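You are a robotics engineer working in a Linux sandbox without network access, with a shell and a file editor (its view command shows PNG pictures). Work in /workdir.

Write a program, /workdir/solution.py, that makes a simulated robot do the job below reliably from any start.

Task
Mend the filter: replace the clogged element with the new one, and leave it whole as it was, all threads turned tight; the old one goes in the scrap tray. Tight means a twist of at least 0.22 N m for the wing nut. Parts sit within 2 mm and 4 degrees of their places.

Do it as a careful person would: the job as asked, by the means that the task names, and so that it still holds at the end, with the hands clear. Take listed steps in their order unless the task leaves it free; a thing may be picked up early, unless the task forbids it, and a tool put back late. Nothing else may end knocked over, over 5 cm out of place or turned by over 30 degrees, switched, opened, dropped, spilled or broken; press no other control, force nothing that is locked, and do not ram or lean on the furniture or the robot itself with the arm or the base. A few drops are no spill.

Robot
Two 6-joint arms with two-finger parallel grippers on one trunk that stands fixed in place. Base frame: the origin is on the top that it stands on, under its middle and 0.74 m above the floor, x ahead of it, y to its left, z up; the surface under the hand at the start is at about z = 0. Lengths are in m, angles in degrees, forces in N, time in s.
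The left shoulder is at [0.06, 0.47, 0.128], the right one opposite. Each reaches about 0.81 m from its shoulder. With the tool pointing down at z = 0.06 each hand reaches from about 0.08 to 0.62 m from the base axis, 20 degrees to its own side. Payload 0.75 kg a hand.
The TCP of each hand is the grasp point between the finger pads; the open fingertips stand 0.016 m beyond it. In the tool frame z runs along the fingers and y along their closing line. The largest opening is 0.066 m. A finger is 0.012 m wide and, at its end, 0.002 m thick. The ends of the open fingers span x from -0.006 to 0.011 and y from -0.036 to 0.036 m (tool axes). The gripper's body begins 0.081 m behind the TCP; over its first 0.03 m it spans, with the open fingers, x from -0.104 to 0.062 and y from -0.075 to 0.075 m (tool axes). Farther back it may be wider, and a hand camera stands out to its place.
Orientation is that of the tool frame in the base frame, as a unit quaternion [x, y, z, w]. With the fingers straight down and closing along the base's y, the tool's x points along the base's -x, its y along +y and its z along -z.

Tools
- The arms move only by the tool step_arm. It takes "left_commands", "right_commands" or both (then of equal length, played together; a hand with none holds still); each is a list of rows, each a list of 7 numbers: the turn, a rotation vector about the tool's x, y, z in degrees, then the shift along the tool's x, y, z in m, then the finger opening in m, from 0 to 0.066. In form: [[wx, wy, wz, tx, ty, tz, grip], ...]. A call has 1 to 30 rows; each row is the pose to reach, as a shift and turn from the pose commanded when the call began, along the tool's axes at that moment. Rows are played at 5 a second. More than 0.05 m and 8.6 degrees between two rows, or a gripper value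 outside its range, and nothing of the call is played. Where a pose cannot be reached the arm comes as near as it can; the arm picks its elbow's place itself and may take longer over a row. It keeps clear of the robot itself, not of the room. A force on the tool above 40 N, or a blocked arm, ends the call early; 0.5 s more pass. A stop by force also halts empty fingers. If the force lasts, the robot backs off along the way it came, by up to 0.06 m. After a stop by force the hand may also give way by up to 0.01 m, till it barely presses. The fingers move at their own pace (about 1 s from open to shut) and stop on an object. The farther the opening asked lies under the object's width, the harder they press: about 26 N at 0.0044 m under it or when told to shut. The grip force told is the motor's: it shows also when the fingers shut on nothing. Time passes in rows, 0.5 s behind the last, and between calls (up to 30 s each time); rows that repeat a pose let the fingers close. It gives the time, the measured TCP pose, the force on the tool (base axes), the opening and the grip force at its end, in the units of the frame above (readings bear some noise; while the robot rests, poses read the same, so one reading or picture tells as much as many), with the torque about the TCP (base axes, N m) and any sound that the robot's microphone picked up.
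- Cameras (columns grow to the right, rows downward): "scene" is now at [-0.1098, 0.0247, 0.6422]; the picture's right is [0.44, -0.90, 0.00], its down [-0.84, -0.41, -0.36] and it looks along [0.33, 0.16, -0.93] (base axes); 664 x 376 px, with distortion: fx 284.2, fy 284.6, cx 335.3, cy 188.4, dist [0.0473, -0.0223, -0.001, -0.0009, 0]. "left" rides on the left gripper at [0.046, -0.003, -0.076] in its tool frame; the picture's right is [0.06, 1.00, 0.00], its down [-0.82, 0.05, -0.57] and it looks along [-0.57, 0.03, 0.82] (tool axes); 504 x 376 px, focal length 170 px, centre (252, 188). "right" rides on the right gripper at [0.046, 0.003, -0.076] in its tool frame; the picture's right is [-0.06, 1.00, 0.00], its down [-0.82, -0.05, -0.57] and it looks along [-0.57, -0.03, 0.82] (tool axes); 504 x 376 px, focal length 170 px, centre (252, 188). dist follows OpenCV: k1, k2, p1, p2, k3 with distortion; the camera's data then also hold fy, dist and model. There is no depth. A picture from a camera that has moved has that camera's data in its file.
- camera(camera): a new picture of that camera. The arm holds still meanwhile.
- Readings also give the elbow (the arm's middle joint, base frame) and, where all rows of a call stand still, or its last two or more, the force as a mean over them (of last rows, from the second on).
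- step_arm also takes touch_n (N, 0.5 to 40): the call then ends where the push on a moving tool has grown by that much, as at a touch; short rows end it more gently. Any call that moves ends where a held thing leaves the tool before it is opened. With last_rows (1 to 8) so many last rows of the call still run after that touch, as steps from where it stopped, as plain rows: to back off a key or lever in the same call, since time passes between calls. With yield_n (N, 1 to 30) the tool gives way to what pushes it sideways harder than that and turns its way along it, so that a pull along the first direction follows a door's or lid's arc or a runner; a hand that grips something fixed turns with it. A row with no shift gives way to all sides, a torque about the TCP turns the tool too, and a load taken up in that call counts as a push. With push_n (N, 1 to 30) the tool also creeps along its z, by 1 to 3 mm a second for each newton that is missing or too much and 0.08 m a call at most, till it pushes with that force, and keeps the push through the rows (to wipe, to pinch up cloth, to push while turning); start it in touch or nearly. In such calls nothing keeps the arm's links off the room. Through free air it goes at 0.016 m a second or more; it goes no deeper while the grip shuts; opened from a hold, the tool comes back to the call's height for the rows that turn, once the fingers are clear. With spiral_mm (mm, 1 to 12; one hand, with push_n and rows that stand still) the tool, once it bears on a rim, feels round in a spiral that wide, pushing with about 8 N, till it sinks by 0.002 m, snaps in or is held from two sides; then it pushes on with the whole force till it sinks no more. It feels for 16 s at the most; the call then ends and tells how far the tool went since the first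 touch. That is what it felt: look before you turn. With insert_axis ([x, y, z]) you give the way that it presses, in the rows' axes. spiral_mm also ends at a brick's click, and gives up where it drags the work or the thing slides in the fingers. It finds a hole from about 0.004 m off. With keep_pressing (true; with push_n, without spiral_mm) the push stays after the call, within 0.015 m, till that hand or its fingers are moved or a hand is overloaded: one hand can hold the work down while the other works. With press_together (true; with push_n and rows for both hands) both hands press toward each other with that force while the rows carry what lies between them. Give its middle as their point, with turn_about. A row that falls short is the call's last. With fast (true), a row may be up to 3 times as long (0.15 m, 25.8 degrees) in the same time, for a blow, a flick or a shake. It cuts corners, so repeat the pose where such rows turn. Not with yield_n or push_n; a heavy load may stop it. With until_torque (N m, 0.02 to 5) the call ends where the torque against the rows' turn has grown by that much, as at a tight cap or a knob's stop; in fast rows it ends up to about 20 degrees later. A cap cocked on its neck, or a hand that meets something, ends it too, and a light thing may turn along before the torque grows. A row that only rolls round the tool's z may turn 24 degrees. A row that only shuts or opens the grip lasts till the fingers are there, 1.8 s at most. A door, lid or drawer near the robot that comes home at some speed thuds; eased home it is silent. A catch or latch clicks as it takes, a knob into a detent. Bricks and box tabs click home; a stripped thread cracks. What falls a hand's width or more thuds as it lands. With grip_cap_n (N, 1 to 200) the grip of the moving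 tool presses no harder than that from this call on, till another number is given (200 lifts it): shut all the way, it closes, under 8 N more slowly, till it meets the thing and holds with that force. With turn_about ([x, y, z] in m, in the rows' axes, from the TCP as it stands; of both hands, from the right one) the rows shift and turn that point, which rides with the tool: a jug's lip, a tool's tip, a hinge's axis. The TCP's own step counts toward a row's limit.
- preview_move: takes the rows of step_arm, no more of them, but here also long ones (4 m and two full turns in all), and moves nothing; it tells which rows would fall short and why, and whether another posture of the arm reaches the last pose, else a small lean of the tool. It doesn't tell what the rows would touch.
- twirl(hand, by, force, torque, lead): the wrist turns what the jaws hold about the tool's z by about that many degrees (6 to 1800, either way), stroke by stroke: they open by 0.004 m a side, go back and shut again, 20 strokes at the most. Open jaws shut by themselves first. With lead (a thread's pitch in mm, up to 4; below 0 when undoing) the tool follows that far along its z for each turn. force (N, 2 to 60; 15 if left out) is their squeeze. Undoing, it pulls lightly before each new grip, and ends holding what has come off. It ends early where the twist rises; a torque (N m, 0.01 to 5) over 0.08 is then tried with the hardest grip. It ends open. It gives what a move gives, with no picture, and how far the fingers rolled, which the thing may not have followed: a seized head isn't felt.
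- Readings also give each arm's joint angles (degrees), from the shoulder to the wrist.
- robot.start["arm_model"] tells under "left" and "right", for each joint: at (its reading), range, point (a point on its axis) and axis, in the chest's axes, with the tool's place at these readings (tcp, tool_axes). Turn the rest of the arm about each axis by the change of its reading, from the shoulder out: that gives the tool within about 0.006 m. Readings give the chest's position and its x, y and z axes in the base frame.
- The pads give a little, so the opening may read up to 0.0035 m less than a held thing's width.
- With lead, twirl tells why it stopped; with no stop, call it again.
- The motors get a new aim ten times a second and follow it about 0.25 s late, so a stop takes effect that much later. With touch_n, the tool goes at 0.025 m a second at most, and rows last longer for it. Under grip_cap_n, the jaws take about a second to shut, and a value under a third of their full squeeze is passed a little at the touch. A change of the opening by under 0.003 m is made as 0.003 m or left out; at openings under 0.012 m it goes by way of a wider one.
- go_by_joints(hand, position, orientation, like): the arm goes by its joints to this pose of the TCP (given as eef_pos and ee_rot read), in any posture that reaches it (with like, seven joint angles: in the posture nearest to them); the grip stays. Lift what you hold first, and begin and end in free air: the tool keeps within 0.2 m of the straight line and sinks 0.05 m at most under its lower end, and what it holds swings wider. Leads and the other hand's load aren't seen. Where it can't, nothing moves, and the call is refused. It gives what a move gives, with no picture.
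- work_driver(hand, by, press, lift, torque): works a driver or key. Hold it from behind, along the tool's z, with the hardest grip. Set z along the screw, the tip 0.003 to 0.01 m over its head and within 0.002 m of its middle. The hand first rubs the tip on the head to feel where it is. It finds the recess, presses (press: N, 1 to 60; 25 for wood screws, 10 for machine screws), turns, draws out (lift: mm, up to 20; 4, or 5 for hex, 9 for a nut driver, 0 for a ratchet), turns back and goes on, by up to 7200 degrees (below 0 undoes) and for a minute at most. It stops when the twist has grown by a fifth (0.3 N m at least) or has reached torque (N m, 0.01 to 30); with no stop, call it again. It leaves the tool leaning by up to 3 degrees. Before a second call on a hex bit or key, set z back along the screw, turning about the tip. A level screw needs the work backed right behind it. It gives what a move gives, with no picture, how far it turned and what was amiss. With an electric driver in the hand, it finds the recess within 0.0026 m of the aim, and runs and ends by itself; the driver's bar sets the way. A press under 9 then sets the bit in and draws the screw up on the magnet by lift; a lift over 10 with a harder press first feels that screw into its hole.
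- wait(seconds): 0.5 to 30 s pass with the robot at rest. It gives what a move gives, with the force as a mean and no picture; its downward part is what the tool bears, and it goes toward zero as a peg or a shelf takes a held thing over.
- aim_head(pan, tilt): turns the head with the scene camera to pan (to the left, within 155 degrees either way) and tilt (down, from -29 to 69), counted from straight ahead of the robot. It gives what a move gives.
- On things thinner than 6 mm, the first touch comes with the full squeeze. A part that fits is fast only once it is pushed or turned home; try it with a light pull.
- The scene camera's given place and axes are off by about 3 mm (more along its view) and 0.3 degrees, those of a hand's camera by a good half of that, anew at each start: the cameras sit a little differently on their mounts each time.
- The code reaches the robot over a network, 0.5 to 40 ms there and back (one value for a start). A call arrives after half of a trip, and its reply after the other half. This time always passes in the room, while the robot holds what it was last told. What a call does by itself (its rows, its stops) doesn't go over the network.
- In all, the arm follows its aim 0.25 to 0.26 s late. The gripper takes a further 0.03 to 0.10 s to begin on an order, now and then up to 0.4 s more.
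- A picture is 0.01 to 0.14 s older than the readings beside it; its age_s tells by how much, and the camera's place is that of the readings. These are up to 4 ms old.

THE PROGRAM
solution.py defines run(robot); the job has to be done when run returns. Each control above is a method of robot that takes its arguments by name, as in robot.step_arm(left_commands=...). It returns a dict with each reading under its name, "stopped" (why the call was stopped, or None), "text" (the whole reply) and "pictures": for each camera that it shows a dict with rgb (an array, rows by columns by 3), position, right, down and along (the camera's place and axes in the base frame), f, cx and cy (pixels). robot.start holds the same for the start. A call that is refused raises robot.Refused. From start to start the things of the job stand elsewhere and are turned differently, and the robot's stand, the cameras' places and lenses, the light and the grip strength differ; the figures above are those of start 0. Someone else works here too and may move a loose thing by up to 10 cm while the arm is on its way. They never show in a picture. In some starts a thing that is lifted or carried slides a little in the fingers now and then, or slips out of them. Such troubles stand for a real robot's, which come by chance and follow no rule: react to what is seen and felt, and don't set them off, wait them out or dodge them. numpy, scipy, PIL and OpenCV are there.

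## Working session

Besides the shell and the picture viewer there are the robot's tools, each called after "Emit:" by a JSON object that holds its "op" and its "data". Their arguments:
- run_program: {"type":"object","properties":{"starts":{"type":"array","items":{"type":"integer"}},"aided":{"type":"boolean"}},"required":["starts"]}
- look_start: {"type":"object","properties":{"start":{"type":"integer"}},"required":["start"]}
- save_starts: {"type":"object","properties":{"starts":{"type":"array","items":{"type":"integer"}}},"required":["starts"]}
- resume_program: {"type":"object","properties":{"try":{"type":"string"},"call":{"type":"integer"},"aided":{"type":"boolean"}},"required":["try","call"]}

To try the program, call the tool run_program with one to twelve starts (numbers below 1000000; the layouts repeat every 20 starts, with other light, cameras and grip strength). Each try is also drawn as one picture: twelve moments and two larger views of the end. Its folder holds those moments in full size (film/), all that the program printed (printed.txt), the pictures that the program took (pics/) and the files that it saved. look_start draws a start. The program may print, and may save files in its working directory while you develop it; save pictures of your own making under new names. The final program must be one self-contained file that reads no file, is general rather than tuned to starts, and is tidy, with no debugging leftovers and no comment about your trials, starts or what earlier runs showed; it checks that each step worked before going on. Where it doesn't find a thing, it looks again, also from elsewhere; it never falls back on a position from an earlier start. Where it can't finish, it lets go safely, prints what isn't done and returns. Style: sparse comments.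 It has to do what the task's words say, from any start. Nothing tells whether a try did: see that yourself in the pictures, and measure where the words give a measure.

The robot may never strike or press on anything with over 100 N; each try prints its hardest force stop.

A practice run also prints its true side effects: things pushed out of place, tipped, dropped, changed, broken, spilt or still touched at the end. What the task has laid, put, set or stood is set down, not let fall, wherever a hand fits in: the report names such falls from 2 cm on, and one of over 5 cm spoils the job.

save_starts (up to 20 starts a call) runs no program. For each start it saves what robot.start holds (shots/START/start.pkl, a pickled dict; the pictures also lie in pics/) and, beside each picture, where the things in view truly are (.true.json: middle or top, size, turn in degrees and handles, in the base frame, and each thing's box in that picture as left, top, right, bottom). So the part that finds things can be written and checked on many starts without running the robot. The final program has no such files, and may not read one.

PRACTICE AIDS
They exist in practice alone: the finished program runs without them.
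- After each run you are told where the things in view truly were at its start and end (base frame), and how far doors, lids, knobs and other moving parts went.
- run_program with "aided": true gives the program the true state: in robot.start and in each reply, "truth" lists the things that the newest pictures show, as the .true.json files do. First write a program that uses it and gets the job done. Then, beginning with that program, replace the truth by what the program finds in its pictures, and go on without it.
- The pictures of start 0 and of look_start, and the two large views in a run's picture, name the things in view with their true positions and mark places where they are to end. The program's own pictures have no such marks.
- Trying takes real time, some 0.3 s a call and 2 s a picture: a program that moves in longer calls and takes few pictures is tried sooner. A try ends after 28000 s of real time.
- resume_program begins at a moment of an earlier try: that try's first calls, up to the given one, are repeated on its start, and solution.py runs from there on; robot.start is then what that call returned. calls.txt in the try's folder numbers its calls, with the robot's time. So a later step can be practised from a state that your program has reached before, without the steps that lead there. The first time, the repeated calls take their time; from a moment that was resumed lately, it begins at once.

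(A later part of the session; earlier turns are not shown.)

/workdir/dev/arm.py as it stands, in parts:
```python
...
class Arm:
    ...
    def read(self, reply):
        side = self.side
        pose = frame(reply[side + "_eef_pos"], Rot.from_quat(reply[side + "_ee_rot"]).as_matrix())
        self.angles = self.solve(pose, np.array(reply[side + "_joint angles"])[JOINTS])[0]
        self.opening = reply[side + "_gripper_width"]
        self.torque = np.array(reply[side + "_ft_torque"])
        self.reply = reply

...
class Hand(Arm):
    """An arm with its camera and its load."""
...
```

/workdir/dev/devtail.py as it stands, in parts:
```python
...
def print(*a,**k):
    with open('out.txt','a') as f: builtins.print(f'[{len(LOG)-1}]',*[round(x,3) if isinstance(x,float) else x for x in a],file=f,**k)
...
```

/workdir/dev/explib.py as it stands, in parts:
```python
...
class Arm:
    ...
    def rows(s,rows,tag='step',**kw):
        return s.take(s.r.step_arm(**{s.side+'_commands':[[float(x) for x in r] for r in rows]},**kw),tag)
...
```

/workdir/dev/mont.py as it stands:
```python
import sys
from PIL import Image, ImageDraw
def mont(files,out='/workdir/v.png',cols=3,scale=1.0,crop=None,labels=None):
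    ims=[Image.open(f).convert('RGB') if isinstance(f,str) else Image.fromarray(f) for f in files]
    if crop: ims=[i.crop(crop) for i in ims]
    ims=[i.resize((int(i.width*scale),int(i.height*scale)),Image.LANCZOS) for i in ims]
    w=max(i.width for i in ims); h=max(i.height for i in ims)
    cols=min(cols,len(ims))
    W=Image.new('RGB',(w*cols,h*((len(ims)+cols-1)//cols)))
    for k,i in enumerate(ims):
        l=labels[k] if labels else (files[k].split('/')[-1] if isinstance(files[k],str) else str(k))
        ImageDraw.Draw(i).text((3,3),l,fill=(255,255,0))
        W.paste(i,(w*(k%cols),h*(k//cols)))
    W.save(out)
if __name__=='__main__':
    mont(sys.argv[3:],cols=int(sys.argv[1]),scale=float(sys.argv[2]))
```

Emit:
{"op": "run_program", "data": {"starts": [102,108,112,117,119,103,113,114]}}

```text
start 102: the program ran to its end; ended at 490 s after 286 calls; force stops 0; side effects: none; picture: runs/023_start102/film.png
truly, at the start (base frame, m): new element middle [0.099, -0.188, 0.028], turned 12.0 degrees; filter cover middle [0.26, -0.22, 0.067], turned -90.0 degrees; wing nut middle [0.26, -0.22, 0.116], turned -90.0 degrees; scrap tray top [0.155, 0.072, 0.004], turned -112.0 degrees; swing arm middle [0.323, 0.347, 0.08], turned to 80.0 degrees (shut 0.0, open 80.0); probe slide middle [0.309, 0.332, 0.079], slid to 0.0 (shut 0.0, open 0.042); probe leaflet middle [0.519, 0.44, 0.133], turned -90.0 degrees; gauging probe middle [0.17, 0.27, 0.066], turned -90.0 degrees; copper test workpiece middle [0.26, 0.63, 0.008], turned -90.0 degrees; filter leaflet middle [0.454, -0.111, 0.133], turned -92.0 degrees
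truly, at the end (base frame, m): filter cover middle [0.26, -0.22, 0.067], turned -90.0 degrees; wing nut middle [0.26, -0.22, 0.116], turned -68.0 degrees; clogged element middle [0.157, 0.073, 0.032], turned -89.0 degrees; scrap tray top [0.155, 0.072, 0.004], turned -112.0 degrees; swing arm middle [0.323, 0.347, 0.08], turned to 80.0 degrees (shut 0.0, open 80.0); probe slide middle [0.309, 0.332, 0.079], slid to 0.0 (shut 0.0, open 0.042); gauging probe middle [0.17, 0.27, 0.066], turned -90.0 degrees; probe leaflet middle [0.519, 0.44, 0.133], turned -90.0 degrees; copper test workpiece middle [0.26, 0.63, 0.008], turned -90.0 degrees
truly, parts that move: swing arm turns from 0 (shut) to 80 (open) degrees: 80 at the start, 80 to 80 on the way, 80 at the end; probe slide slides from 0 (shut) to 42 (open) mm: 0 at the start, 0 to 0 on the way, 0 at the end

start 108: the program ran to its end; ended at 537 s after 318 calls; force stops 0; side effects: none; picture: runs/023_start108/film.png
truly, at the start (base frame, m): new element middle [0.1, -0.13, 0.028], turned 159.0 degrees; filter cover middle [0.26, -0.17, 0.067], turned -90.0 degrees; wing nut middle [0.26, -0.17, 0.116], turned -90.0 degrees; scrap tray top [0.259, 0.008, 0.004], turned -77.0 degrees; swing arm middle [0.323, 0.397, 0.08], turned to 80.0 degrees (shut 0.0, open 80.0); probe slide middle [0.309, 0.382, 0.079], slid to 0.0 (shut 0.0, open 0.042); gauging probe middle [0.17, 0.32, 0.066], turned -90.0 degrees; probe leaflet middle [0.519, 0.49, 0.133], turned -90.0 degrees; copper test workpiece middle [0.26, 0.68, 0.008], turned -90.0 degrees; filter leaflet middle [0.505, -0.18, 0.133], turned -88.0 degrees
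truly, at the end (base frame, m): filter cover middle [0.26, -0.17, 0.067], turned -91.0 degrees; wing nut middle [0.26, -0.17, 0.116], turned -67.0 degrees; clogged element middle [0.259, 0.008, 0.032], turned -93.0 degrees; scrap tray top [0.259, 0.008, 0.004], turned -77.0 degrees; swing arm middle [0.323, 0.397, 0.08], turned to 80.0 degrees (shut 0.0, open 80.0); probe slide middle [0.309, 0.382, 0.079], slid to 0.0 (shut 0.0, open 0.042); gauging probe middle [0.17, 0.32, 0.066], turned -90.0 degrees; probe leaflet middle [0.519, 0.49, 0.133], turned -90.0 degrees; copper test workpiece middle [0.26, 0.68, 0.008], turned -90.0 degrees; filter leaflet middle [0.505, -0.18, 0.133], turned -88.0 degrees
truly, parts that move: swing arm turns from 0 (shut) to 80 (open) degrees: 80 at the start, 80 to 80 on the way, 80 at the end; probe slide slides from 0 (shut) to 42 (open) mm: 0 at the start, 0 to 0 on the way, 0 at the end

start 112: the program ran to its end; ended at 861 s after 461 calls; force stops 10, the hardest at 48 N; side effects: none; picture: runs/023_start112/film.png
truly, at the start (base frame, m): new element middle [0.14, -0.243, 0.028], turned 174.0 degrees; filter cover middle [0.26, -0.22, 0.067], turned -90.0 degrees; wing nut middle [0.26, -0.22, 0.116], turned -90.0 degrees; scrap tray top [0.39, 0.008, 0.004], turned -82.0 degrees; swing arm middle [0.323, 0.347, 0.08], turned to 80.0 degrees (shut 0.0, open 80.0); probe slide middle [0.309, 0.332, 0.079], slid to 0.0 (shut 0.0, open 0.042); probe leaflet middle [0.519, 0.44, 0.133], turned -90.0 degrees; filter leaflet middle [0.441, -0.345, 0.133], turned -92.0 degrees; gauging probe middle [0.17, 0.27, 0.066], turned -90.0 degrees; copper test workpiece middle [0.26, 0.63, 0.008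], turned -90.0 degrees
truly, at the end (base frame, m): filter cover middle [0.26, -0.22, 0.067], turned -91.0 degrees; wing nut middle [0.269, -0.211, 0.116], turned -101.0 degrees; clogged element middle [0.392, 0.01, 0.032], turned -75.0 degrees; scrap tray top [0.39, 0.008, 0.004], turned -82.0 degrees; swing arm middle [0.323, 0.347, 0.08], turned to 80.0 degrees (shut 0.0, open 80.0); probe slide middle [0.309, 0.332, 0.079], slid to 0.0 (shut 0.0, open 0.042); filter leaflet middle [0.441, -0.345, 0.133], turned -92.0 degrees; gauging probe middle [0.17, 0.27, 0.066], turned -90.0 degrees; probe leaflet middle [0.519, 0.44, 0.133], turned -90.0 degrees; copper test workpiece middle [0.26, 0.63, 0.008], turned -90.0 degrees
truly, parts that move: swing arm turns from 0 (shut) to 80 (open) degrees: 80 at the start, 80 to 80 on the way, 80 at the end; probe slide slides from 0 (shut) to 42 (open) mm: 0 at the start, 0 to 0 on the way, 0 at the end

start 117: the program ran to its end; ended at 475 s after 277 calls; force stops 0; side effects: none; picture: runs/023_start117/film.png
truly, at the start (base frame, m): new element middle [0.33, -0.227, 0.028], turned -105.0 degrees; filter cover middle [0.31, -0.12, 0.067], turned -90.0 degrees; wing nut middle [0.31, -0.12, 0.116], turned -90.0 degrees; scrap tray top [0.307, 0.106, 0.004], turned -121.0 degrees; swing arm middle [0.373, 0.447, 0.08], turned to 80.0 degrees (shut 0.0, open 80.0); probe slide middle [0.359, 0.432, 0.079], slid to 0.0 (shut 0.0, open 0.042); probe leaflet middle [0.569, 0.54, 0.133], turned -90.0 degrees; gauging probe middle [0.22, 0.37, 0.066], turned -90.0 degrees; filter leaflet middle [0.532, -0.225, 0.133], turned -95.0 degrees; copper test workpiece middle [0.31, 0.73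, 0.008], turned -90.0 degrees
truly, at the end (base frame, m): filter cover middle [0.31, -0.12, 0.067], turned -90.0 degrees; wing nut middle [0.31, -0.12, 0.116], turned -66.0 degrees; clogged element middle [0.307, 0.109, 0.032], turned -75.0 degrees; scrap tray top [0.307, 0.106, 0.004], turned -121.0 degrees; probe slide middle [0.359, 0.432, 0.079], slid to 0.0 (shut 0.0, open 0.042); swing arm middle [0.373, 0.447, 0.08], turned to 80.0 degrees (shut 0.0, open 80.0); gauging probe middle [0.22, 0.37, 0.066], turned -90.0 degrees; probe leaflet middle [0.569, 0.54, 0.133], turned -90.0 degrees; copper test workpiece middle [0.31, 0.73, 0.008], turned -90.0 degrees; filter leaflet middle [0.532, -0.225, 0.133], turned -95.0 degrees
truly, parts that move: swing arm turns from 0 (shut) to 80 (open) degrees: 80 at the start, 80 to 80 on the way, 80 at the end; probe slide slides from 0 (shut) to 42 (open) mm: 0 at the start, 0 to 0 on the way, 0 at the end

start 119: the program ran to its end; ended at 503 s after 298 calls; force stops 0; side effects: none; picture: runs/023_start119/film.png
truly, at the start (base frame, m): new element middle [0.124, -0.135, 0.028], turned 96.0 degrees; filter cover middle [0.26, -0.17, 0.067], turned -90.0 degrees; wing nut middle [0.26, -0.17, 0.116], turned -90.0 degrees; scrap tray top [0.249, 0.108, 0.004], turned -82.0 degrees; swing arm middle [0.323, 0.397, 0.08], turned to 80.0 degrees (shut 0.0, open 80.0); probe slide middle [0.309, 0.382, 0.079], slid to 0.0 (shut 0.0, open 0.042); gauging probe middle [0.17, 0.32, 0.066], turned -90.0 degrees; probe leaflet middle [0.519, 0.49, 0.133], turned -90.0 degrees; filter leaflet middle [0.482, -0.176, 0.133], turned -79.0 degrees; copper test workpiece middle [0.26,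 0.68, 0.008], turned -90.0 degrees
truly, at the end (base frame, m): filter cover middle [0.26, -0.17, 0.067], turned -90.0 degrees; wing nut middle [0.26, -0.17, 0.116], turned 113.0 degrees; clogged element middle [0.25, 0.109, 0.032], turned -73.0 degrees; scrap tray top [0.249, 0.108, 0.004], turned -82.0 degrees; swing arm middle [0.323, 0.397, 0.08], turned to 80.0 degrees (shut 0.0, open 80.0); probe slide middle [0.309, 0.382, 0.079], slid to 0.0 (shut 0.0, open 0.042); gauging probe middle [0.17, 0.32, 0.066], turned -90.0 degrees; probe leaflet middle [0.519, 0.49, 0.133], turned -90.0 degrees; copper test workpiece middle [0.26, 0.68, 0.008], turned -90.0 degrees; filter leaflet middle [0.482, -0.176, 0.133], turned -79.0 degrees
truly, parts that move: swing arm turns from 0 (shut) to 80 (open) degrees: 80 at the start, 80 to 80 on the way, 80 at the end; probe slide slides from 0 (shut) to 42 (open) mm: 0 at the start, 0 to 0 on the way, 0 at the end

start 103: the program ran to its end; ended at 516 s after 313 calls; force stops 0; side effects: none; picture: runs/023_start103/film.png
truly, at the start (base frame, m): new element middle [0.404, 0.043, 0.028], turned 153.0 degrees; filter cover middle [0.36, -0.12, 0.067], turned -90.0 degrees; wing nut middle [0.36, -0.12, 0.116], turned -90.0 degrees; scrap tray top [0.218, 0.115, 0.004], turned -50.0 degrees; scrap tray middle [0.218, 0.115, 0.015], turned -50.0 degrees; gauging probe middle [0.27, 0.37, 0.066], turned -90.0 degrees; filter leaflet middle [0.586, -0.069, 0.133], turned -90.0 degrees; probe slide middle [0.409, 0.432, 0.079], slid to 0.0 (shut 0.0, open 0.042)
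truly, at the end (base frame, m): new element middle [0.36, -0.119, 0.062], turned 167.0 degrees; filter cover middle [0.36, -0.119, 0.067], turned -92.0 degrees; wing nut middle [0.36, -0.12, 0.116], turned -71.0 degrees; clogged element middle [0.216, 0.118, 0.032], turned -45.0 degrees; scrap tray top [0.218, 0.115, 0.004], turned -50.0 degrees; gauging probe middle [0.27, 0.37, 0.066], turned -90.0 degrees; probe slide middle [0.409, 0.432, 0.079], slid to 0.0 (shut 0.0, open 0.042); swing arm middle [0.423, 0.447, 0.08], turned to 80.0 degrees (shut 0.0, open 80.0); copper test workpiece middle [0.36, 0.73, 0.008], turned -90.0 degrees; probe leaflet middle [0.619, 0.54, 0.133], turned -90.0 degrees
truly, parts that move: probe slide slides from 0 (shut) to 42 (open) mm: 0 at the start, 0 to 0 on the way, 0 at the end; swing arm turns from 0 (shut) to 80 (open) degrees: 80 at the start, 80 to 80 on the way, 80 at the end

start 113: the program ran to its end; ended at 541 s after 317 calls; force stops 0; side effects: none; picture: runs/023_start113/film.png
truly, at the start (base frame, m): new element middle [0.235, 0.067, 0.028], turned 117.0 degrees; filter cover middle [0.31, -0.07, 0.067], turned -90.0 degrees; wing nut middle [0.31, -0.07, 0.116], turned -90.0 degrees; scrap tray top [0.249, 0.207, 0.004], turned -104.0 degrees; scrap tray middle [0.249, 0.207, 0.015], turned -104.0 degrees; gauging probe middle [0.22, 0.42, 0.066], turned -90.0 degrees; probe slide middle [0.359, 0.482, 0.079], slid to 0.0 (shut 0.0, open 0.042); swing arm middle [0.373, 0.497, 0.08], turned to 80.0 degrees (shut 0.0, open 80.0); filter leaflet middle [0.517, -0.103, 0.133], turned -81.0 degrees
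truly, at the end (base frame, m): new element middle [0.311, -0.07, 0.062], turned 72.0 degrees; filter cover middle [0.31, -0.07, 0.067], turned -90.0 degrees; wing nut middle [0.31, -0.07, 0.116], turned -65.0 degrees; clogged element middle [0.251, 0.21, 0.032], turned -44.0 degrees; scrap tray top [0.249, 0.207, 0.004], turned -104.0 degrees; gauging probe middle [0.22, 0.42, 0.066], turned -90.0 degrees; probe slide middle [0.359, 0.482, 0.079], slid to 0.0 (shut 0.0, open 0.042); swing arm middle [0.373, 0.497, 0.08], turned to 80.0 degrees (shut 0.0, open 80.0); probe leaflet middle [0.569, 0.59, 0.133], turned -90.0 degrees; scrap tray middle [0.249, 0.207, 0.015], turned -104.0 degrees; copper test workpiece middle [0.31, 0.78, 0.008], turned -90.0 degrees
truly, parts that move: probe slide slides from 0 (shut) to 42 (open) mm: 0 at the start, 0 to 0 on the way, 0 at the end; swing arm turns from 0 (shut) to 80 (open) degrees: 80 at the start, 80 to 80 on the way, 80 at the end

start 114: the program ran to its end; ended at 472 s after 279 calls; force stops 0; side effects: none; picture: runs/023_start114/film.png
truly, at the start (base frame, m): new element middle [0.178, -0.023, 0.028], turned 67.0 degrees; filter cover middle [0.31, -0.12, 0.067], turned -90.0 degrees; wing nut middle [0.31, -0.12, 0.116], turned -90.0 degrees; scrap tray top [0.43, 0.111, 0.004], turned -106.0 degrees; filter leaflet middle [0.554, -0.216, 0.133], turned -94.0 degrees; scrap tray middle [0.43, 0.111, 0.015], turned -106.0 degrees; gauging probe middle [0.22, 0.37, 0.066], turned -90.0 degrees; probe slide middle [0.359, 0.432, 0.079], slid to 0.0 (shut 0.0, open 0.042); swing arm middle [0.373, 0.447, 0.08], turned to 80.0 degrees (shut 0.0, open 80.0)
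truly, at the end (base frame, m): new element middle [0.31, -0.119, 0.062], turned 67.0 degrees; filter cover middle [0.31, -0.119, 0.067], turned -90.0 degrees; wing nut middle [0.31, -0.12, 0.116], turned -66.0 degrees; clogged element middle [0.429, 0.114, 0.032], turned -61.0 degrees; scrap tray top [0.43, 0.111, 0.004], turned -106.0 degrees; probe slide middle [0.359, 0.432, 0.079], slid to 0.0 (shut 0.0, open 0.042); swing arm middle [0.373, 0.447, 0.08], turned to 80.0 degrees (shut 0.0, open 80.0); gauging probe middle [0.22, 0.37, 0.066], turned -90.0 degrees; probe leaflet middle [0.569, 0.54, 0.133], turned -90.0 degrees; copper test workpiece middle [0.31, 0.73, 0.008], turned -90.0 degrees; filter leaflet middle [0.554, -0.216, 0.133], turned -94.0 degrees
truly, parts that move: probe slide slides from 0 (shut) to 42 (open) mm: 0 at the start, 0 to 0 on the way, 0 at the end; swing arm turns from 0 (shut) to 80 (open) degrees: 80 at the start, 80 to 80 on the way, 80 at the end
```

```bash
cd /workdir; for r in runs/023_*; do echo $r; ./o $(basename $r) "search|Trouble|Error|File|sound|spiral|Not done|mended|left the tool"; done
```

```text
runs/023_start102
[286] The filter is mended and the clogged element is in the scrap tray.
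runs/023_start103
[313] The filter is mended and the clogged element is in the scrap tray.
runs/023_start108
[55] Trouble: the wing nut slipped out of the fingers.
[68] Trouble: the wing nut slipped out of the fingers.
[91] Trouble: the wing nut slipped out of the fingers.
[318] The filter is mended and the clogged element is in the scrap tray.
runs/023_start112
[85] stop: row 6 : the held thing left the tool; the commanded pose is now the measured one
[85] sound: heard thud
[86] Trouble: the wing nut slipped out of the fingers.
[95] search wing nut (0.696, 0.655, (0.0), ([ 155.94, -286.77, 13.82, 128.9 , -13.95, -8.41]))
[163] stop: row 7 : the held thing left the tool; the commanded pose is now the measured one
[164] Trouble: the collar slipped out of the fingers.
[169] search collar (0.838, 0.758, (0.0), ([275.89, -51.87, -0.52, -0.92, 0.15, -0. ]))
[219] Trouble: the fingers missed the wing nut.
[240] Trouble: the fingers missed the wing nut.
[268] Trouble: the wing nut slipped out of the fingers.
[274] search wing nut (0.594, 0.722, (0.0), ([ 203.09, -115.23, 8.6 , 91.59, -12.65, -40.28]))
[277] search wing nut (0.663, 0.543, (0.0), ([ 203.69, -114.12, 8.56, 86.45, -31.73, -31.88]))
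[296] Trouble: the fingers missed the wing nut.
[361] Trouble: the wing nut isn't where it was.
[366] search wing nut (0.619, 0.627, (0.0), ([166.95, -90.73, 8.56, 51.91, -80.26, -65.69]))
[368] search wing nut (0.646, 0.641, (0.0), ([165.71, -91.13, 8.64, 60.47, -81.78, -79.14]))
[424] Trouble: the wing nut isn't to be seen on the rod.
[436] search wing nut (0.574, 0.599, (0.0), ([ 259.23, -253.97, 20.29, 85.09, -61.32, 84.41]))
[439] search wing nut (0.493, 0.616, (0.0), ([ 235.88, -116.32, -0.06, 0.08, 0.46, 96.46]))
[442] search wing nut (0.404, 0.559, (0.025), ([ 252.18, -185.15, 44.26, -107.78, 143.89, -1.04]))
[443] Trouble: neither hand can get at the wing nut.
[447] Trouble: neither hand can get at the wing nut.
[451] Trouble: neither hand can get at the wing nut.
[455] Trouble: neither hand can get at the wing nut.
[459] Trouble: neither hand can get at the wing nut.
[461] Not done: the wing nut isn't fitted; the wing nut isn't tight.
runs/023_start113
[317] The filter is mended and the clogged element is in the scrap tray.
runs/023_start114
[279] The filter is mended and the clogged element is in the scrap tray.
runs/023_start117
[277] The filter is mended and the clogged element is in the scrap tray.
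runs/023_start119
[91] stop: row 5 : the held thing left the tool; the commanded pose is now the measured one
[92] Trouble: the wing nut slipped out of the fingers.
[298] The filter is mended and the clogged element is in the scrap tray.
```

```bash
cd /workdir && ./o 023_start112 | awk -F'[][]' '$2>=70 && $2<=445' | grep -v "lowered\|stop: row" | cut -c1-135
```

```text
[70] closed wing nut 0.016 0.017 [ 0.67 -0.38 19.13]
[71] stroke 180 1.409 114.413 [0.7, 2.0, -16.5] [ 0.22 -0.09 -0.15] 114.9
[75] on rod wing nut 0.62 0.95 [ -1.69 -0.07 111.8 0.02 0.01 66.41]
[77] closed wing nut 0.016 0.017 [ 0.23 -1.63 17.89]
[78] stroke 180 1.885 113.699 [1.8, 1.2, -14.8] [ 0.24 -0.03 -0.14] 124.9
[82] closed wing nut 0.016 0.017 [-0.18 0.02 20.83]
[83] stroke 180 5.638 119.335 [0.6, -0.5, -5.3] [ 0.09 -0.08 -0.11] 133.8
[85] sound: heard thud
[86] Trouble: the wing nut slipped out of the fingers.
[91] on rod wing nut 0.07 0.05 [ -0.17 -0.94 105.34 0.01 -0.01 84. ]
[93] on rod wing nut 0.08 0.05 [ -0.17 -1.71 105.66 0.03 -0. 0. ]
[95] search wing nut (0.696, 0.655, (0.0), ([ 155.94, -286.77, 13.82, 128.9 , -13.95, -8.41]))
[97] on rod cover 0.88 0.79 [-0.32 -0.71 28.84 -0.25 0.19 0. ]
[99] closed cover 0.055 0.056 [ 0.46 0.28 67.84]
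[102] park cover [ 0.18 -0.1 0. ] 89.999 0.0 0.389
[104] load cover 0.72 [ 1.08 -0.02 0.43 -0.13 -0.31 0. ] 0.72 [ 1.11 -0.01 0.47 -0.14 -0.37 -0. ]
[110] on rod collar 0.86 0.63 [-0.12 -0.36 90.06 0.03 -0.01 0. ]
[112] closed collar 0.033 0.033 [ 0.15 -0.06 15.94]
[115] park collar [ 0.3 -0.08 0. ] 45.0 -0.0 -0.13
[117] load collar 0.85 [ 0.9 -0.14 1.19 0.09 0.19 -0. ] 0.96 [ 0.57 -0.01 2.53 0.05 -1.2 0. ]
[124] on rod clogged element 0.71 0.73 [-0.09 -0.39 33.77 -0. -0.16 -0. ]
[127] closed clogged element 0.039 0.04 [10.43 0.74 47.88]
[133] load clogged element 0.89 [ 1.01 0.14 0.84 -0.09 -0.84 0. ] 0.89 [ 1.01 0.14 0.88 -0.09 -0.87 -0. ]
[133] tray (0.664, 0.916, ([-0.82, -0.17, -4.47, -0.03, 0.11, 0.22]))
[140] seen new element 0.74 0.83 [-6.93 0.12 0. ] [ 137.77 -242.07 -0.12 -0.03 0.04 0. ]
[142] seen new element 0.78 0.75 [-0.17 0.56 0. ] [ 137.56 -241.38 -1.01 0.25 0.13 -0. ]
[144] closed new element 0.04 0.04 [-0.34 0.42 49.55]
[147] load new element 0.72 [ 0.76 -0.18 0.54 0.44 0.15 0. ] 0.76 [ 2.21 -0.05 -0.54 0.41 -1.53 0. ]
[148] aimed [ 0.47 -0.13 123.2 ] [ -0.15 -0.08 -14.95]
[154] on rod new element 0.79 0.77 [ 0.29 -0.59 35.52 0.24 0.08 0. ]
[158] seen collar 0.83 0.79 [-0.38 0.07 0. ] [304.07 -77.67 -1.01 -0.01 0.01 0. ]
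[160] seen collar 0.81 0.73 [ 0.12 -0.12 0. ] [304.19 -77.79 -1.81 -0.03 -0. 0. ]
[162] closed collar 0.033 0.033 [-0.62 0.42 16.49]
[164] Trouble: the collar slipped out of the fingers.
[169] search collar (0.838, 0.758, (0.0), ([275.89, -51.87, -0.52, -0.92, 0.15, -0. ]))
[172] seen collar 0.87 0.81 [0.04 1.76 0. ] [275.86 -50.03 -1.05 0.07 0.84 0. ]
[174] seen collar 0.83 0.74 [ 0.47 -0.16 0. ] [276.38 -50.09 -1.09 1.29 0.35 -0. ]
[176] closed collar 0.033 0.033 [-0.22 -0.86 15.71]
[179] load collar 0.61 [-1.65 0.26 -0.06 -0.02 -0.26 -0. ] 0.87 [-3.41 0.1 4.06 -0.36 1.51 0. ]
[180] aimed [ 0.07 -0.58 123.6 ] [ -0.19 -0.11 -75.49]
[186] on rod collar 0.82 0.68 [ 0.54 -0.47 89.92 0.02 0.03 0. ]
[190] seen cover 0.69 0.52 [1.04 1.8 0. ] [185.47 -95.99 -0.7 -0.08 0.05 -0. ]
[192] seen cover 0.7 0.67 [ 0.05 -0.34 0. ] [185.43 -96.35 -0.43 -0.11 0.18 0. ]
[194] closed cover 0.055 0.056 [-0.64 -0.53 67.36]
[197] load cover 0.77 [ 1.09 -0.05 0.08 -0.05 0.51 -0. ] 0.84 [ 1.76 -0.12 -0.29 -0.07 -0.08 0. ]
[198] aimed [ 0.37 0.21 124.98] [-0.01 -0.21 -0.26]
[205] on rod cover 0.91 0.85 [-0.1 -1.11 28.45 -0.35 0.2 0. ]
[209] seen wing nut 0.68 0.7 [1.04 0.21 0. ] [ 156.73 -286.54 14.48 129.09 -14.57 -6.11]
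[211] seen wing nut 0.62 0.58 [ 0.06 -0.15 0. ] [ 156.89 -286.65 14.17 128.59 -14.26 -6.97]
[219] closed wing nut 0.0 0.04 [-4.15 -2.56 20.4 ]
[219] Trouble: the fingers missed the wing nut.
[226] seen wing nut 0.64 0.75 [-2.41 6.2 0. ] [ 155.12 -278.3 9.25 87.84 -10.5 -10.82]
[229] seen wing nut 0.61 0.56 [-0.1 0.75 0. ] [ 154.76 -277.48 8.63 88.73 -8.77 -10.21]
[240] closed wing nut 0.0 0.041 [-13.21 -1.88 26.92]
[240] Trouble: the fingers missed the wing nut.
[246] seen wing nut 0.55 0.6 [-22.74 8.75 0. ] [ 133.16 -269.05 8.19 87.98 -14.63 -14.97]
[249] seen wing nut 0.6 0.58 [-0.01 0.78 0. ] [ 132.62 -268.12 7.72 86.53 -11.83 -12.67]
[261] closed wing nut 0.041 0.04 [-10.08 0.69 15.12]
[263] park wing nut [ 0.16 -0.12 0. ] 60.0 -90.0 -76.188
[266] load wing nut 0.54 [ 0.45 -0.05 -0.03 0.01 0.14 0.29] 0.61 [ 2.02 -0.09 1.07 0.03 -5.35 -1.93]
[268] stop: stopped : the force on the tool passed its limit at 40 N (the readings are from after the stop); the commanded pose is now 
[268] Trouble: the wing nut slipped out of the fingers.
[274] search wing nut (0.594, 0.722, (0.0), ([ 203.09, -115.23, 8.6 , 91.59, -12.65, -40.28]))
[277] search wing nut (0.663, 0.543, (0.0), ([ 203.69, -114.12, 8.56, 86.45, -31.73, -31.88]))
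[281] seen wing nut 0.66 0.63 [-0.14 -1.61 0. ] [ 203.73 -115.9 9.12 93.21 -19.95 -46.07]
[284] seen wing nut 0.66 0.67 [0.25 0.25 0. ] [ 204.11 -115.75 9.99 90.96 -21.85 -45.83]
[296] closed wing nut 0.028 0.04 [ 4.49 2.7 16.18]
[296] Trouble: the fingers missed the wing nut.
[302] seen wing nut 0.62 0.6 [2.06 2.16 0. ] [ 205.61 -113.13 9.24 88.78 -31.31 -29.84]
[304] seen wing nut 0.64 0.67 [0.29 0.35 0. ] [ 206.32 -113.12 10.11 85.8 -31.53 -34.05]
[313] closed wing nut 0.041 0.041 [ 9.99 1.22 12.55]
[315] park wing nut [ 0.16 -0.12 0. ] 15.0 20.0 69.054
[319] load wing nut 0.55 [-0.49 0.27 0.16 -0.11 -0.07 -0.13] 0.6 [-3.11 -0.02 3.56 -0.05 2.8 -0.2 ]
[323] stop: stopped : the force on the tool passed its limit at 46 N (the readings are from after the stop); the commanded pose is now 
[329] seen wing nut 0.81 0.91 [-5.24 9.5 0. ] [ 159.21 -108.2 0.08 0.19 -0.2 109.48]
[332] seen wing nut 0.8 0.89 [-0.01 -0.85 0. ] [ 159.2 -109.11 -0.46 -0.03 0.11 109.87]
[349] stop: stopped : the force on the tool passed its limit at 47 N (the readings are from after the stop); the commanded pose is now 
[350] closed wing nut 0.017 0.018 [30.73 21.28 11.14]
[352] park wing nut [ 0.16 -0.12 0. ] -255.354 0.0 8.384
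[354] load wing nut 0.05 [ 0.02 -0.01 -0. -0.02 -0.01 1.35] 0.12 [-8.33 0. -6.4 -0.17 5.36 4.26]
[361] Trouble: the wing nut isn't where it was.
[366] search wing nut (0.619, 0.627, (0.0), ([166.95, -90.73, 8.56, 51.91, -80.26, -65.69]))
[368] search wing nut (0.646, 0.641, (0.0), ([165.71, -91.13, 8.64, 60.47, -81.78, -79.14]))
[372] seen wing nut 0.65 0.78 [-0.61 -1.89 0. ] [165.3 -92.2 9.16 64.28 -77.5 -76.94]
[374] seen wing nut 0.64 0.67 [-0.3 -0.38 0. ] [165.05 -92.24 9.54 65.31 -76.65 -74.87]
[387] closed wing nut 0.041 0.04 [-5.59 6.5 15.49]
[389] park wing nut [ 0.16 -0.12 0. ] -150.0 -10.0 -40.414
[392] load wing nut 0.47 [ 1.54 0.13 0.31 -0.01 0.31 -5.95] 0.64 [-0.06 0.04 3.88 0.53 2.68 -5.83]
[399] seen wing nut 0.82 0.92 [-8.81 -3.54 0. ] [ 155.42 -121.37 -0.1 1.11 1.27 122.41]
[401] seen wing nut 0.79 0.91 [ 0.45 -0.27 0. ] [ 156.11 -121.66 0.14 -0.41 0.61 122.16]
[408] closed wing nut 0.017 0.017 [ 0.13 -0.43 14.4 ]
[411] load wing nut 0.85 [ 1.05 -0.01 0.42 0.21 0.12 0.2 ] 0.83 [0.75 0. 1.24 0.6 0.21 0.01]
[417] aimed [ -2.99 1.15 120.76] [ 1.4 1.04 87.47]
[424] on rod wing nut 0.24 0.24 [ -1.56 -0.99 104.49 0.03 0.01 25.2 ]
[424] Trouble: the wing nut isn't to be seen on the rod.
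[430] on rod wing nut 0.26 0.21 [ 0.04 -1.29 109.08 0.01 -0.02 58.15]
[433] on rod wing nut 0.31 0.22 [ 1.4 1.45 120.03 -0. 0.04 84.98]
[436] search wing nut (0.574, 0.599, (0.0), ([ 259.23, -253.97, 20.29, 85.09, -61.32, 84.41]))
[439] search wing nut (0.493, 0.616, (0.0), ([ 235.88, -116.32, -0.06, 0.08, 0.46, 96.46]))
[442] search wing nut (0.404, 0.559, (0.025), ([ 252.18, -185.15, 44.26, -107.78, 143.89, -1.04]))
[443] Trouble: neither hand can get at the wing nut.
```

```bash
cd /workdir && cat > dev/t5.py <<'EOF'
from vis import *
run=sys.argv[1]
L=pickle.load(open(f'/workdir/runs/{run}/log.pkl','rb'))
class R: start=L[0][1]
H=Hand(R,'right'); np.set_printoptions(precision=1)
for rng in sys.argv[2:]:
  if rng=='lag':
    for f in sorted(glob.glob(f'/workdir/runs/{run}/state_*.pkl'))[::3]:
        s=pickle.load(open(f,'rb')); print(f[-8:],s['hands']['right'][0]['lag'].ravel())
    continue
  a,b=map(int,rng.split('-'))
  for i in range(a,b+1):
    n,o=L[i]
    if 'right_eef_pos' in o:
        H.read(o); rows=o['args'].get('right_commands')
        print(i,n[:4],np.array(o['right_eef_pos'])*1000,H.angles,round(o['right_gripper_width']*1000,1),o['right_ft_force'],rows and f"{len(rows)} {np.array(rows[-1][:6])*[1,1,1,1e3,1e3,1e3]}",(o['stopped'] or '')[:0 if not o['stopped'] else 70])
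EOF
./py dev/t5.py 023_start112 lag 210-221 263-269 330-350 | sed -E 's/ +/ /g'
```

```text
e_00.pkl [-0.3 -1.1 -1. 0.1 -0. -0.4 0.3 -0. -0.3 0.2 0.2 0.3]
e_03.pkl [-0.2 -1.3 -1.2 -0.1 -0.3 -0.3 0.5 -0.3 -0. 0. 0.1 0.2]
e_06.pkl [-0.3 -1.2 -1.2 -0.1 -0. -0.2 0.4 -0.2 -0.2 0. 0.2 0.1]
e_09.pkl [-0.4 -0.9 -1.1 -0.1 -0. -0. 0.2 0.1 -0.1 -0. 0.1 0.2]
e_12.pkl [-0.4 -1.4 -1.1 0. -0.3 -0.4 0.2 -0.8 0.2 0.1 0.2 -0.1]
e_15.pkl [-0.3 -1.4 -1. 0.1 -0. -0.3 0.2 -0.1 -0.3 0.2 -0. 0.1]
_18t.pkl [-0.5 0.5 0.1 0.7 -3.8 -2.3 -0.2 2.3 1.9 2.1 -1.9 -0.8]
e_21.pkl [-0.8 0.7 1.7 0.4 -7.2 -1.6 -0.5 3.6 2.9 0.8 -3.9 -0.8]
e_24.pkl [-0.7 0.9 1. -2. -4.7 -0.9 -0.3 3.4 1.2 -0.1 -3.7 1.4]
_27t.pkl [-0.9 0.4 1. -1.3 -3.3 -2. -0.3 2.8 1.3 0.5 -2.7 0.7]
e_30.pkl [-1. 0.8 1.1 -0.5 -2.4 -0.1 -0.6 3.5 1.2 -0.1 -2.3 2.1]
_33t.pkl [-1. 0.6 1.1 -0.8 -2.7 -0.1 -0.5 2.5 1.3 -0.6 -2.7 0.9]
_36t.pkl [-0.4 -1.3 -0.2 -0.2 -0.3 -0.2 0.3 0.6 -0. -0.1 -0.1 0.9]
_39t.pkl [-0.4 -0.9 -0.2 -0.2 -0.3 -0.2 0.3 0.8 -0. -0.1 0.1 0.9]
210 step [ 153.8 -299.9 48.8] [ 61.6 -18.8 146.3 -0.6 53.5 -13.3] 65.9 [-1.1, 1.9, 3.6] 6 [-0. 0.1 -1.9 -0.2 -2.2 52. ] 
212 step [ 152.7 -301.5 49.6] [ 53.6 -33.6 158.8 12.1 37.2 -29.5] 65.9 [1.0, 6.0, 1.7] 7 [ -0.6 -21.1 0.7 1.9 0.9 -2.4] 
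213 step [ 151.4 -303.7 29.2] [ 53.7 -29.6 161.5 14. 30.8 -31.4] 65.9 [-1.3, 2.2, 4.2] 8 [-0.6 1.1 0.4 14.4 0.7 31.6] 
214 step [ 151.1 -305.1 29. ] [ 52.6 -29.6 161.6 15.5 31.4 -33.5] 65.9 [-2.2, 2.3, 2.9] 5 [-0.1 0.2 0.4 2.1 0.7 1.4] 
215 step [ 149. -304.3 28.9] [ 53.2 -29.7 161.7 15.5 31.4 -33.1] 65.9 [0.4, 0.3, 3.4] 5 [-0.4 -0.1 -0.8 -0.8 3. 0.3] 
216 step [ 148.4 -305.1 28.8] [ 53.4 -29.7 161.6 15. 31.9 -32.8] 65.9 [-2.1, 0.8, 3.0] 5 [ 0.1 -0. 0.4 0.3 -1.2 -0.1] 
217 step [ 150.6 -305.5 28.8] [ 52.9 -29.7 161.7 15. 31.5 -33.2] 65.9 [1.8, -0.8, 2.0] 5 [ 0.1 -0. 0.1 0.1 -0.5 -0. ] 
218 step [ 148.6 -304.1 28.9] [ 53.8 -29.6 161.6 14.6 31.4 -32.2] 65.9 [-0.6, -0.8, 2.7] 5 [-0. -0.2 -0.9 -1.3 1.4 0.2] 
219 step [ 148.9 -301.9 29.8] [ 53.9 -29.9 161.8 15.4 30.7 -33. ] 0.0 [-1.7, 1.1, 5.0] 1 [0. 0. 0. 0. 0. 0.] 
220 step [ 149.6 -302.2 30. ] [ 53.9 -29.9 161.6 14.9 30.8 -32.9] 24.1 [2.1, -1.1, -0.2] 1 [0. 0. 0. 0. 0. 0.] 
221 step [ 150.5 -301.9 220.4] [ 54.4 -45.8 130.4 7.2 76.6 -20.8] 24.1 [-0.1, -3.9, -5.3] 11 [ 0.9 -1.3 0.3 -69.4 1.3 -184.8] 
264 step [ 165.7 -124.2 34.3] [ 75. 5.2 124.9 -6. 37.1 21.4] 40.7 [1.4, 0.8, 2.9] 16 [ 2.4 -2.8 13.8 -114.8 17.1 212.7] 
265 step [ 164. -131.5 45.1] [ 75. 3.2 124.7 -5.8 40.5 21. ] 40.7 [0.9, -0.1, -5.8] 5 [ 0.4 -0.3 0.3 -4.6 -1.5 -20.1] 
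267 step [ 165.6 -122. 18.5] [ 75. 7.2 126.2 -6.4 32.7 21.8] 40.3 [-0.5, -0.7, -0.2] 10 [-0.6 -0.3 -0.5 10.6 1.3 45. ] stopped in row 9 (right hand): the force on the tool changed by as muc
268 go_b [ 167.3 -119. 16.7] [ 74.7 7.7 126.2 -6.1 31.4 21.2] 19.6 [-0.5, -2.9, -0.7] None stopped (right hand): the force on the tool passed its limit at 40 N (
269 step [ 165.5 -118.1 17.1] [ 75. 7.7 126. -6. 31.6 21.2] 43.3 [-0.1, -1.0, 0.9] 1 [0. 0. 0. 0. 0. 0.] 
330 step [ 170.9 -106.4 48.2] [ 74.3 11.5 111.3 -2.9 54.5 -29.4] 64.8 [0.9, 0.7, 3.3] 6 [ 0.1 -0.7 0.6 -11.5 3.5 51.7] 
331 step [ 167.7 -109.6 46.4] [ 74.6 11.7 111.4 -2.9 55.3 -29.3] 64.8 [0.3, -2.4, 1.0] 5 [-0.5 0.8 -0.3 0.9 2.9 -0.7] 
333 step [ 167.1 -109.7 45.3] [ 74.7 11.9 111.4 -2.8 55.4 -29.9] 41.1 [0.6, 4.1, 0.7] 5 [ 0. -0. -0.4 1.1 0.9 -0.1] 
334 step [ 167.6 -108.6 51. ] [ 74.7 11. 111.4 -2.9 55.4 -30.3] 41.1 [1.3, 6.3, -2.5] 5 [ 0.9 -1.3 -0.3 -2. -1.4 -10.4] 
335 step [ 165.8 -110.4 45.6] [ 74.7 11.7 111.5 -2.4 55.5 -30.8] 41.1 [-0.8, -1.5, 2.2] 5 [-1.1 1.6 -0.2 3.3 1.1 12.4] 
336 step [ 166.4 -110.1 44.9] [ 74.7 11.9 111.5 -2.8 55.4 -30.4] 41.1 [0.7, -0.1, 1.6] 5 [-0.2 -0.1 -0.1 -0.4 0.6 0.1] 
337 step [ 165.8 -109.9 48.9] [ 74.7 11.2 111.6 -2.4 55.5 -30.8] 41.1 [0.4, 3.1, -3.9] 5 [ 0.9 -1.4 0.4 -0.8 -3.3 -10.6] 
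338 step [ 168.6 -105. 28.7] [ 74.5 13.5 112.9 -2.6 50.4 -30.9] 41.1 [-0.4, 0.1, 2.2] 8 [-0.6 0.4 -0.2 0.6 1.8 39.3] stopped in row 7 (right hand): the force on the tool changed by as muc
339 go_b [170.6 -99.5 28.8] [ 74.3 13.5 112.9 -2.5 48.7 -31.4] 41.8 [-5.2, -10.2, 37.5] None 
340 step [170.3 -99.5 29.1] [ 74.4 13.5 112.9 -2.5 48.8 -31.4] 41.1 [0.0, -1.0, 1.3] 5 [-5.1 3.6 -1.3 9.5 19.7 17.5] stopped in row 2 (right hand): the force on the tool passed its limit 
341 go_b [172.7 -93.5 29.2] [ 74.3 13.5 113. -2.5 46.8 -31.9] 41.4 [-4.8, -8.3, 37.7] None 
342 step [172.5 -93.4 29.4] [ 74.1 13.5 112.9 -2. 46.8 -32.2] 41.1 [0.2, -0.1, 2.6] 6 [-5.9 5. -0.9 14.5 23.3 16.8] stopped in row 2 (right hand): the force on the tool passed its limit 
343 go_b [174.5 -87.2 29.5] [ 74. 13.6 112.9 -1.9 45. -32.7] 41.4 [-3.8, -9.1, 34.5] None 
344 step [174.5 -87.2 29.8] [ 73.9 13.6 112.9 -1.6 44.9 -32.4] 41.1 [1.0, -0.7, 3.0] 6 [-6.5 7. 2.3 20. 27.6 15.6] stopped in row 2 (right hand): the force on the tool passed its limit 
345 go_b [176.7 -81.4 29.9] [ 73.8 13.7 113. -1.5 42.9 -33. ] 41.4 [-4.8, -10.1, 33.6] None 
346 step [176.7 -81.4 30.1] [ 73.7 13.7 112.9 -1.3 43.2 -32.3] 41.1 [1.2, 0.8, 2.5] 6 [-7.2 8.7 2. 25.8 31.6 14. ] stopped in row 2 (right hand): the force on the tool passed its limit 
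347 go_b [179.2 -74. 30.3] [ 73.7 13.9 113. -1.5 40.6 -32.5] 41.4 [-3.4, -8.5, 33.7] None 
348 step [169. -82.7 17.6] [ 74.2 15.8 112.3 0.3 44.1 -31.7] 41.1 [0.4, 3.5, 5.7] 6 [-7.9 10.2 1.6 31.2 35.3 12.1] stopped in row 5 (right hand): the force on the tool passed its limit 
349 go_b [168.7 -82.7 17.8] [ 74.2 15.5 112.8 0.4 43.3 -32.3] 41.1 [-0.2, -3.3, 2.6] None stopped (right hand): the force on the tool passed its limit at 47 N (
350 step [168.9 -81.2 18. ] [ 74.2 15.5 112.8 0.4 42.9 -32.2] 17.0 [0.2, 1.9, 0.9] 1 [0. 0. 0. 0. 0. 0.] 
```

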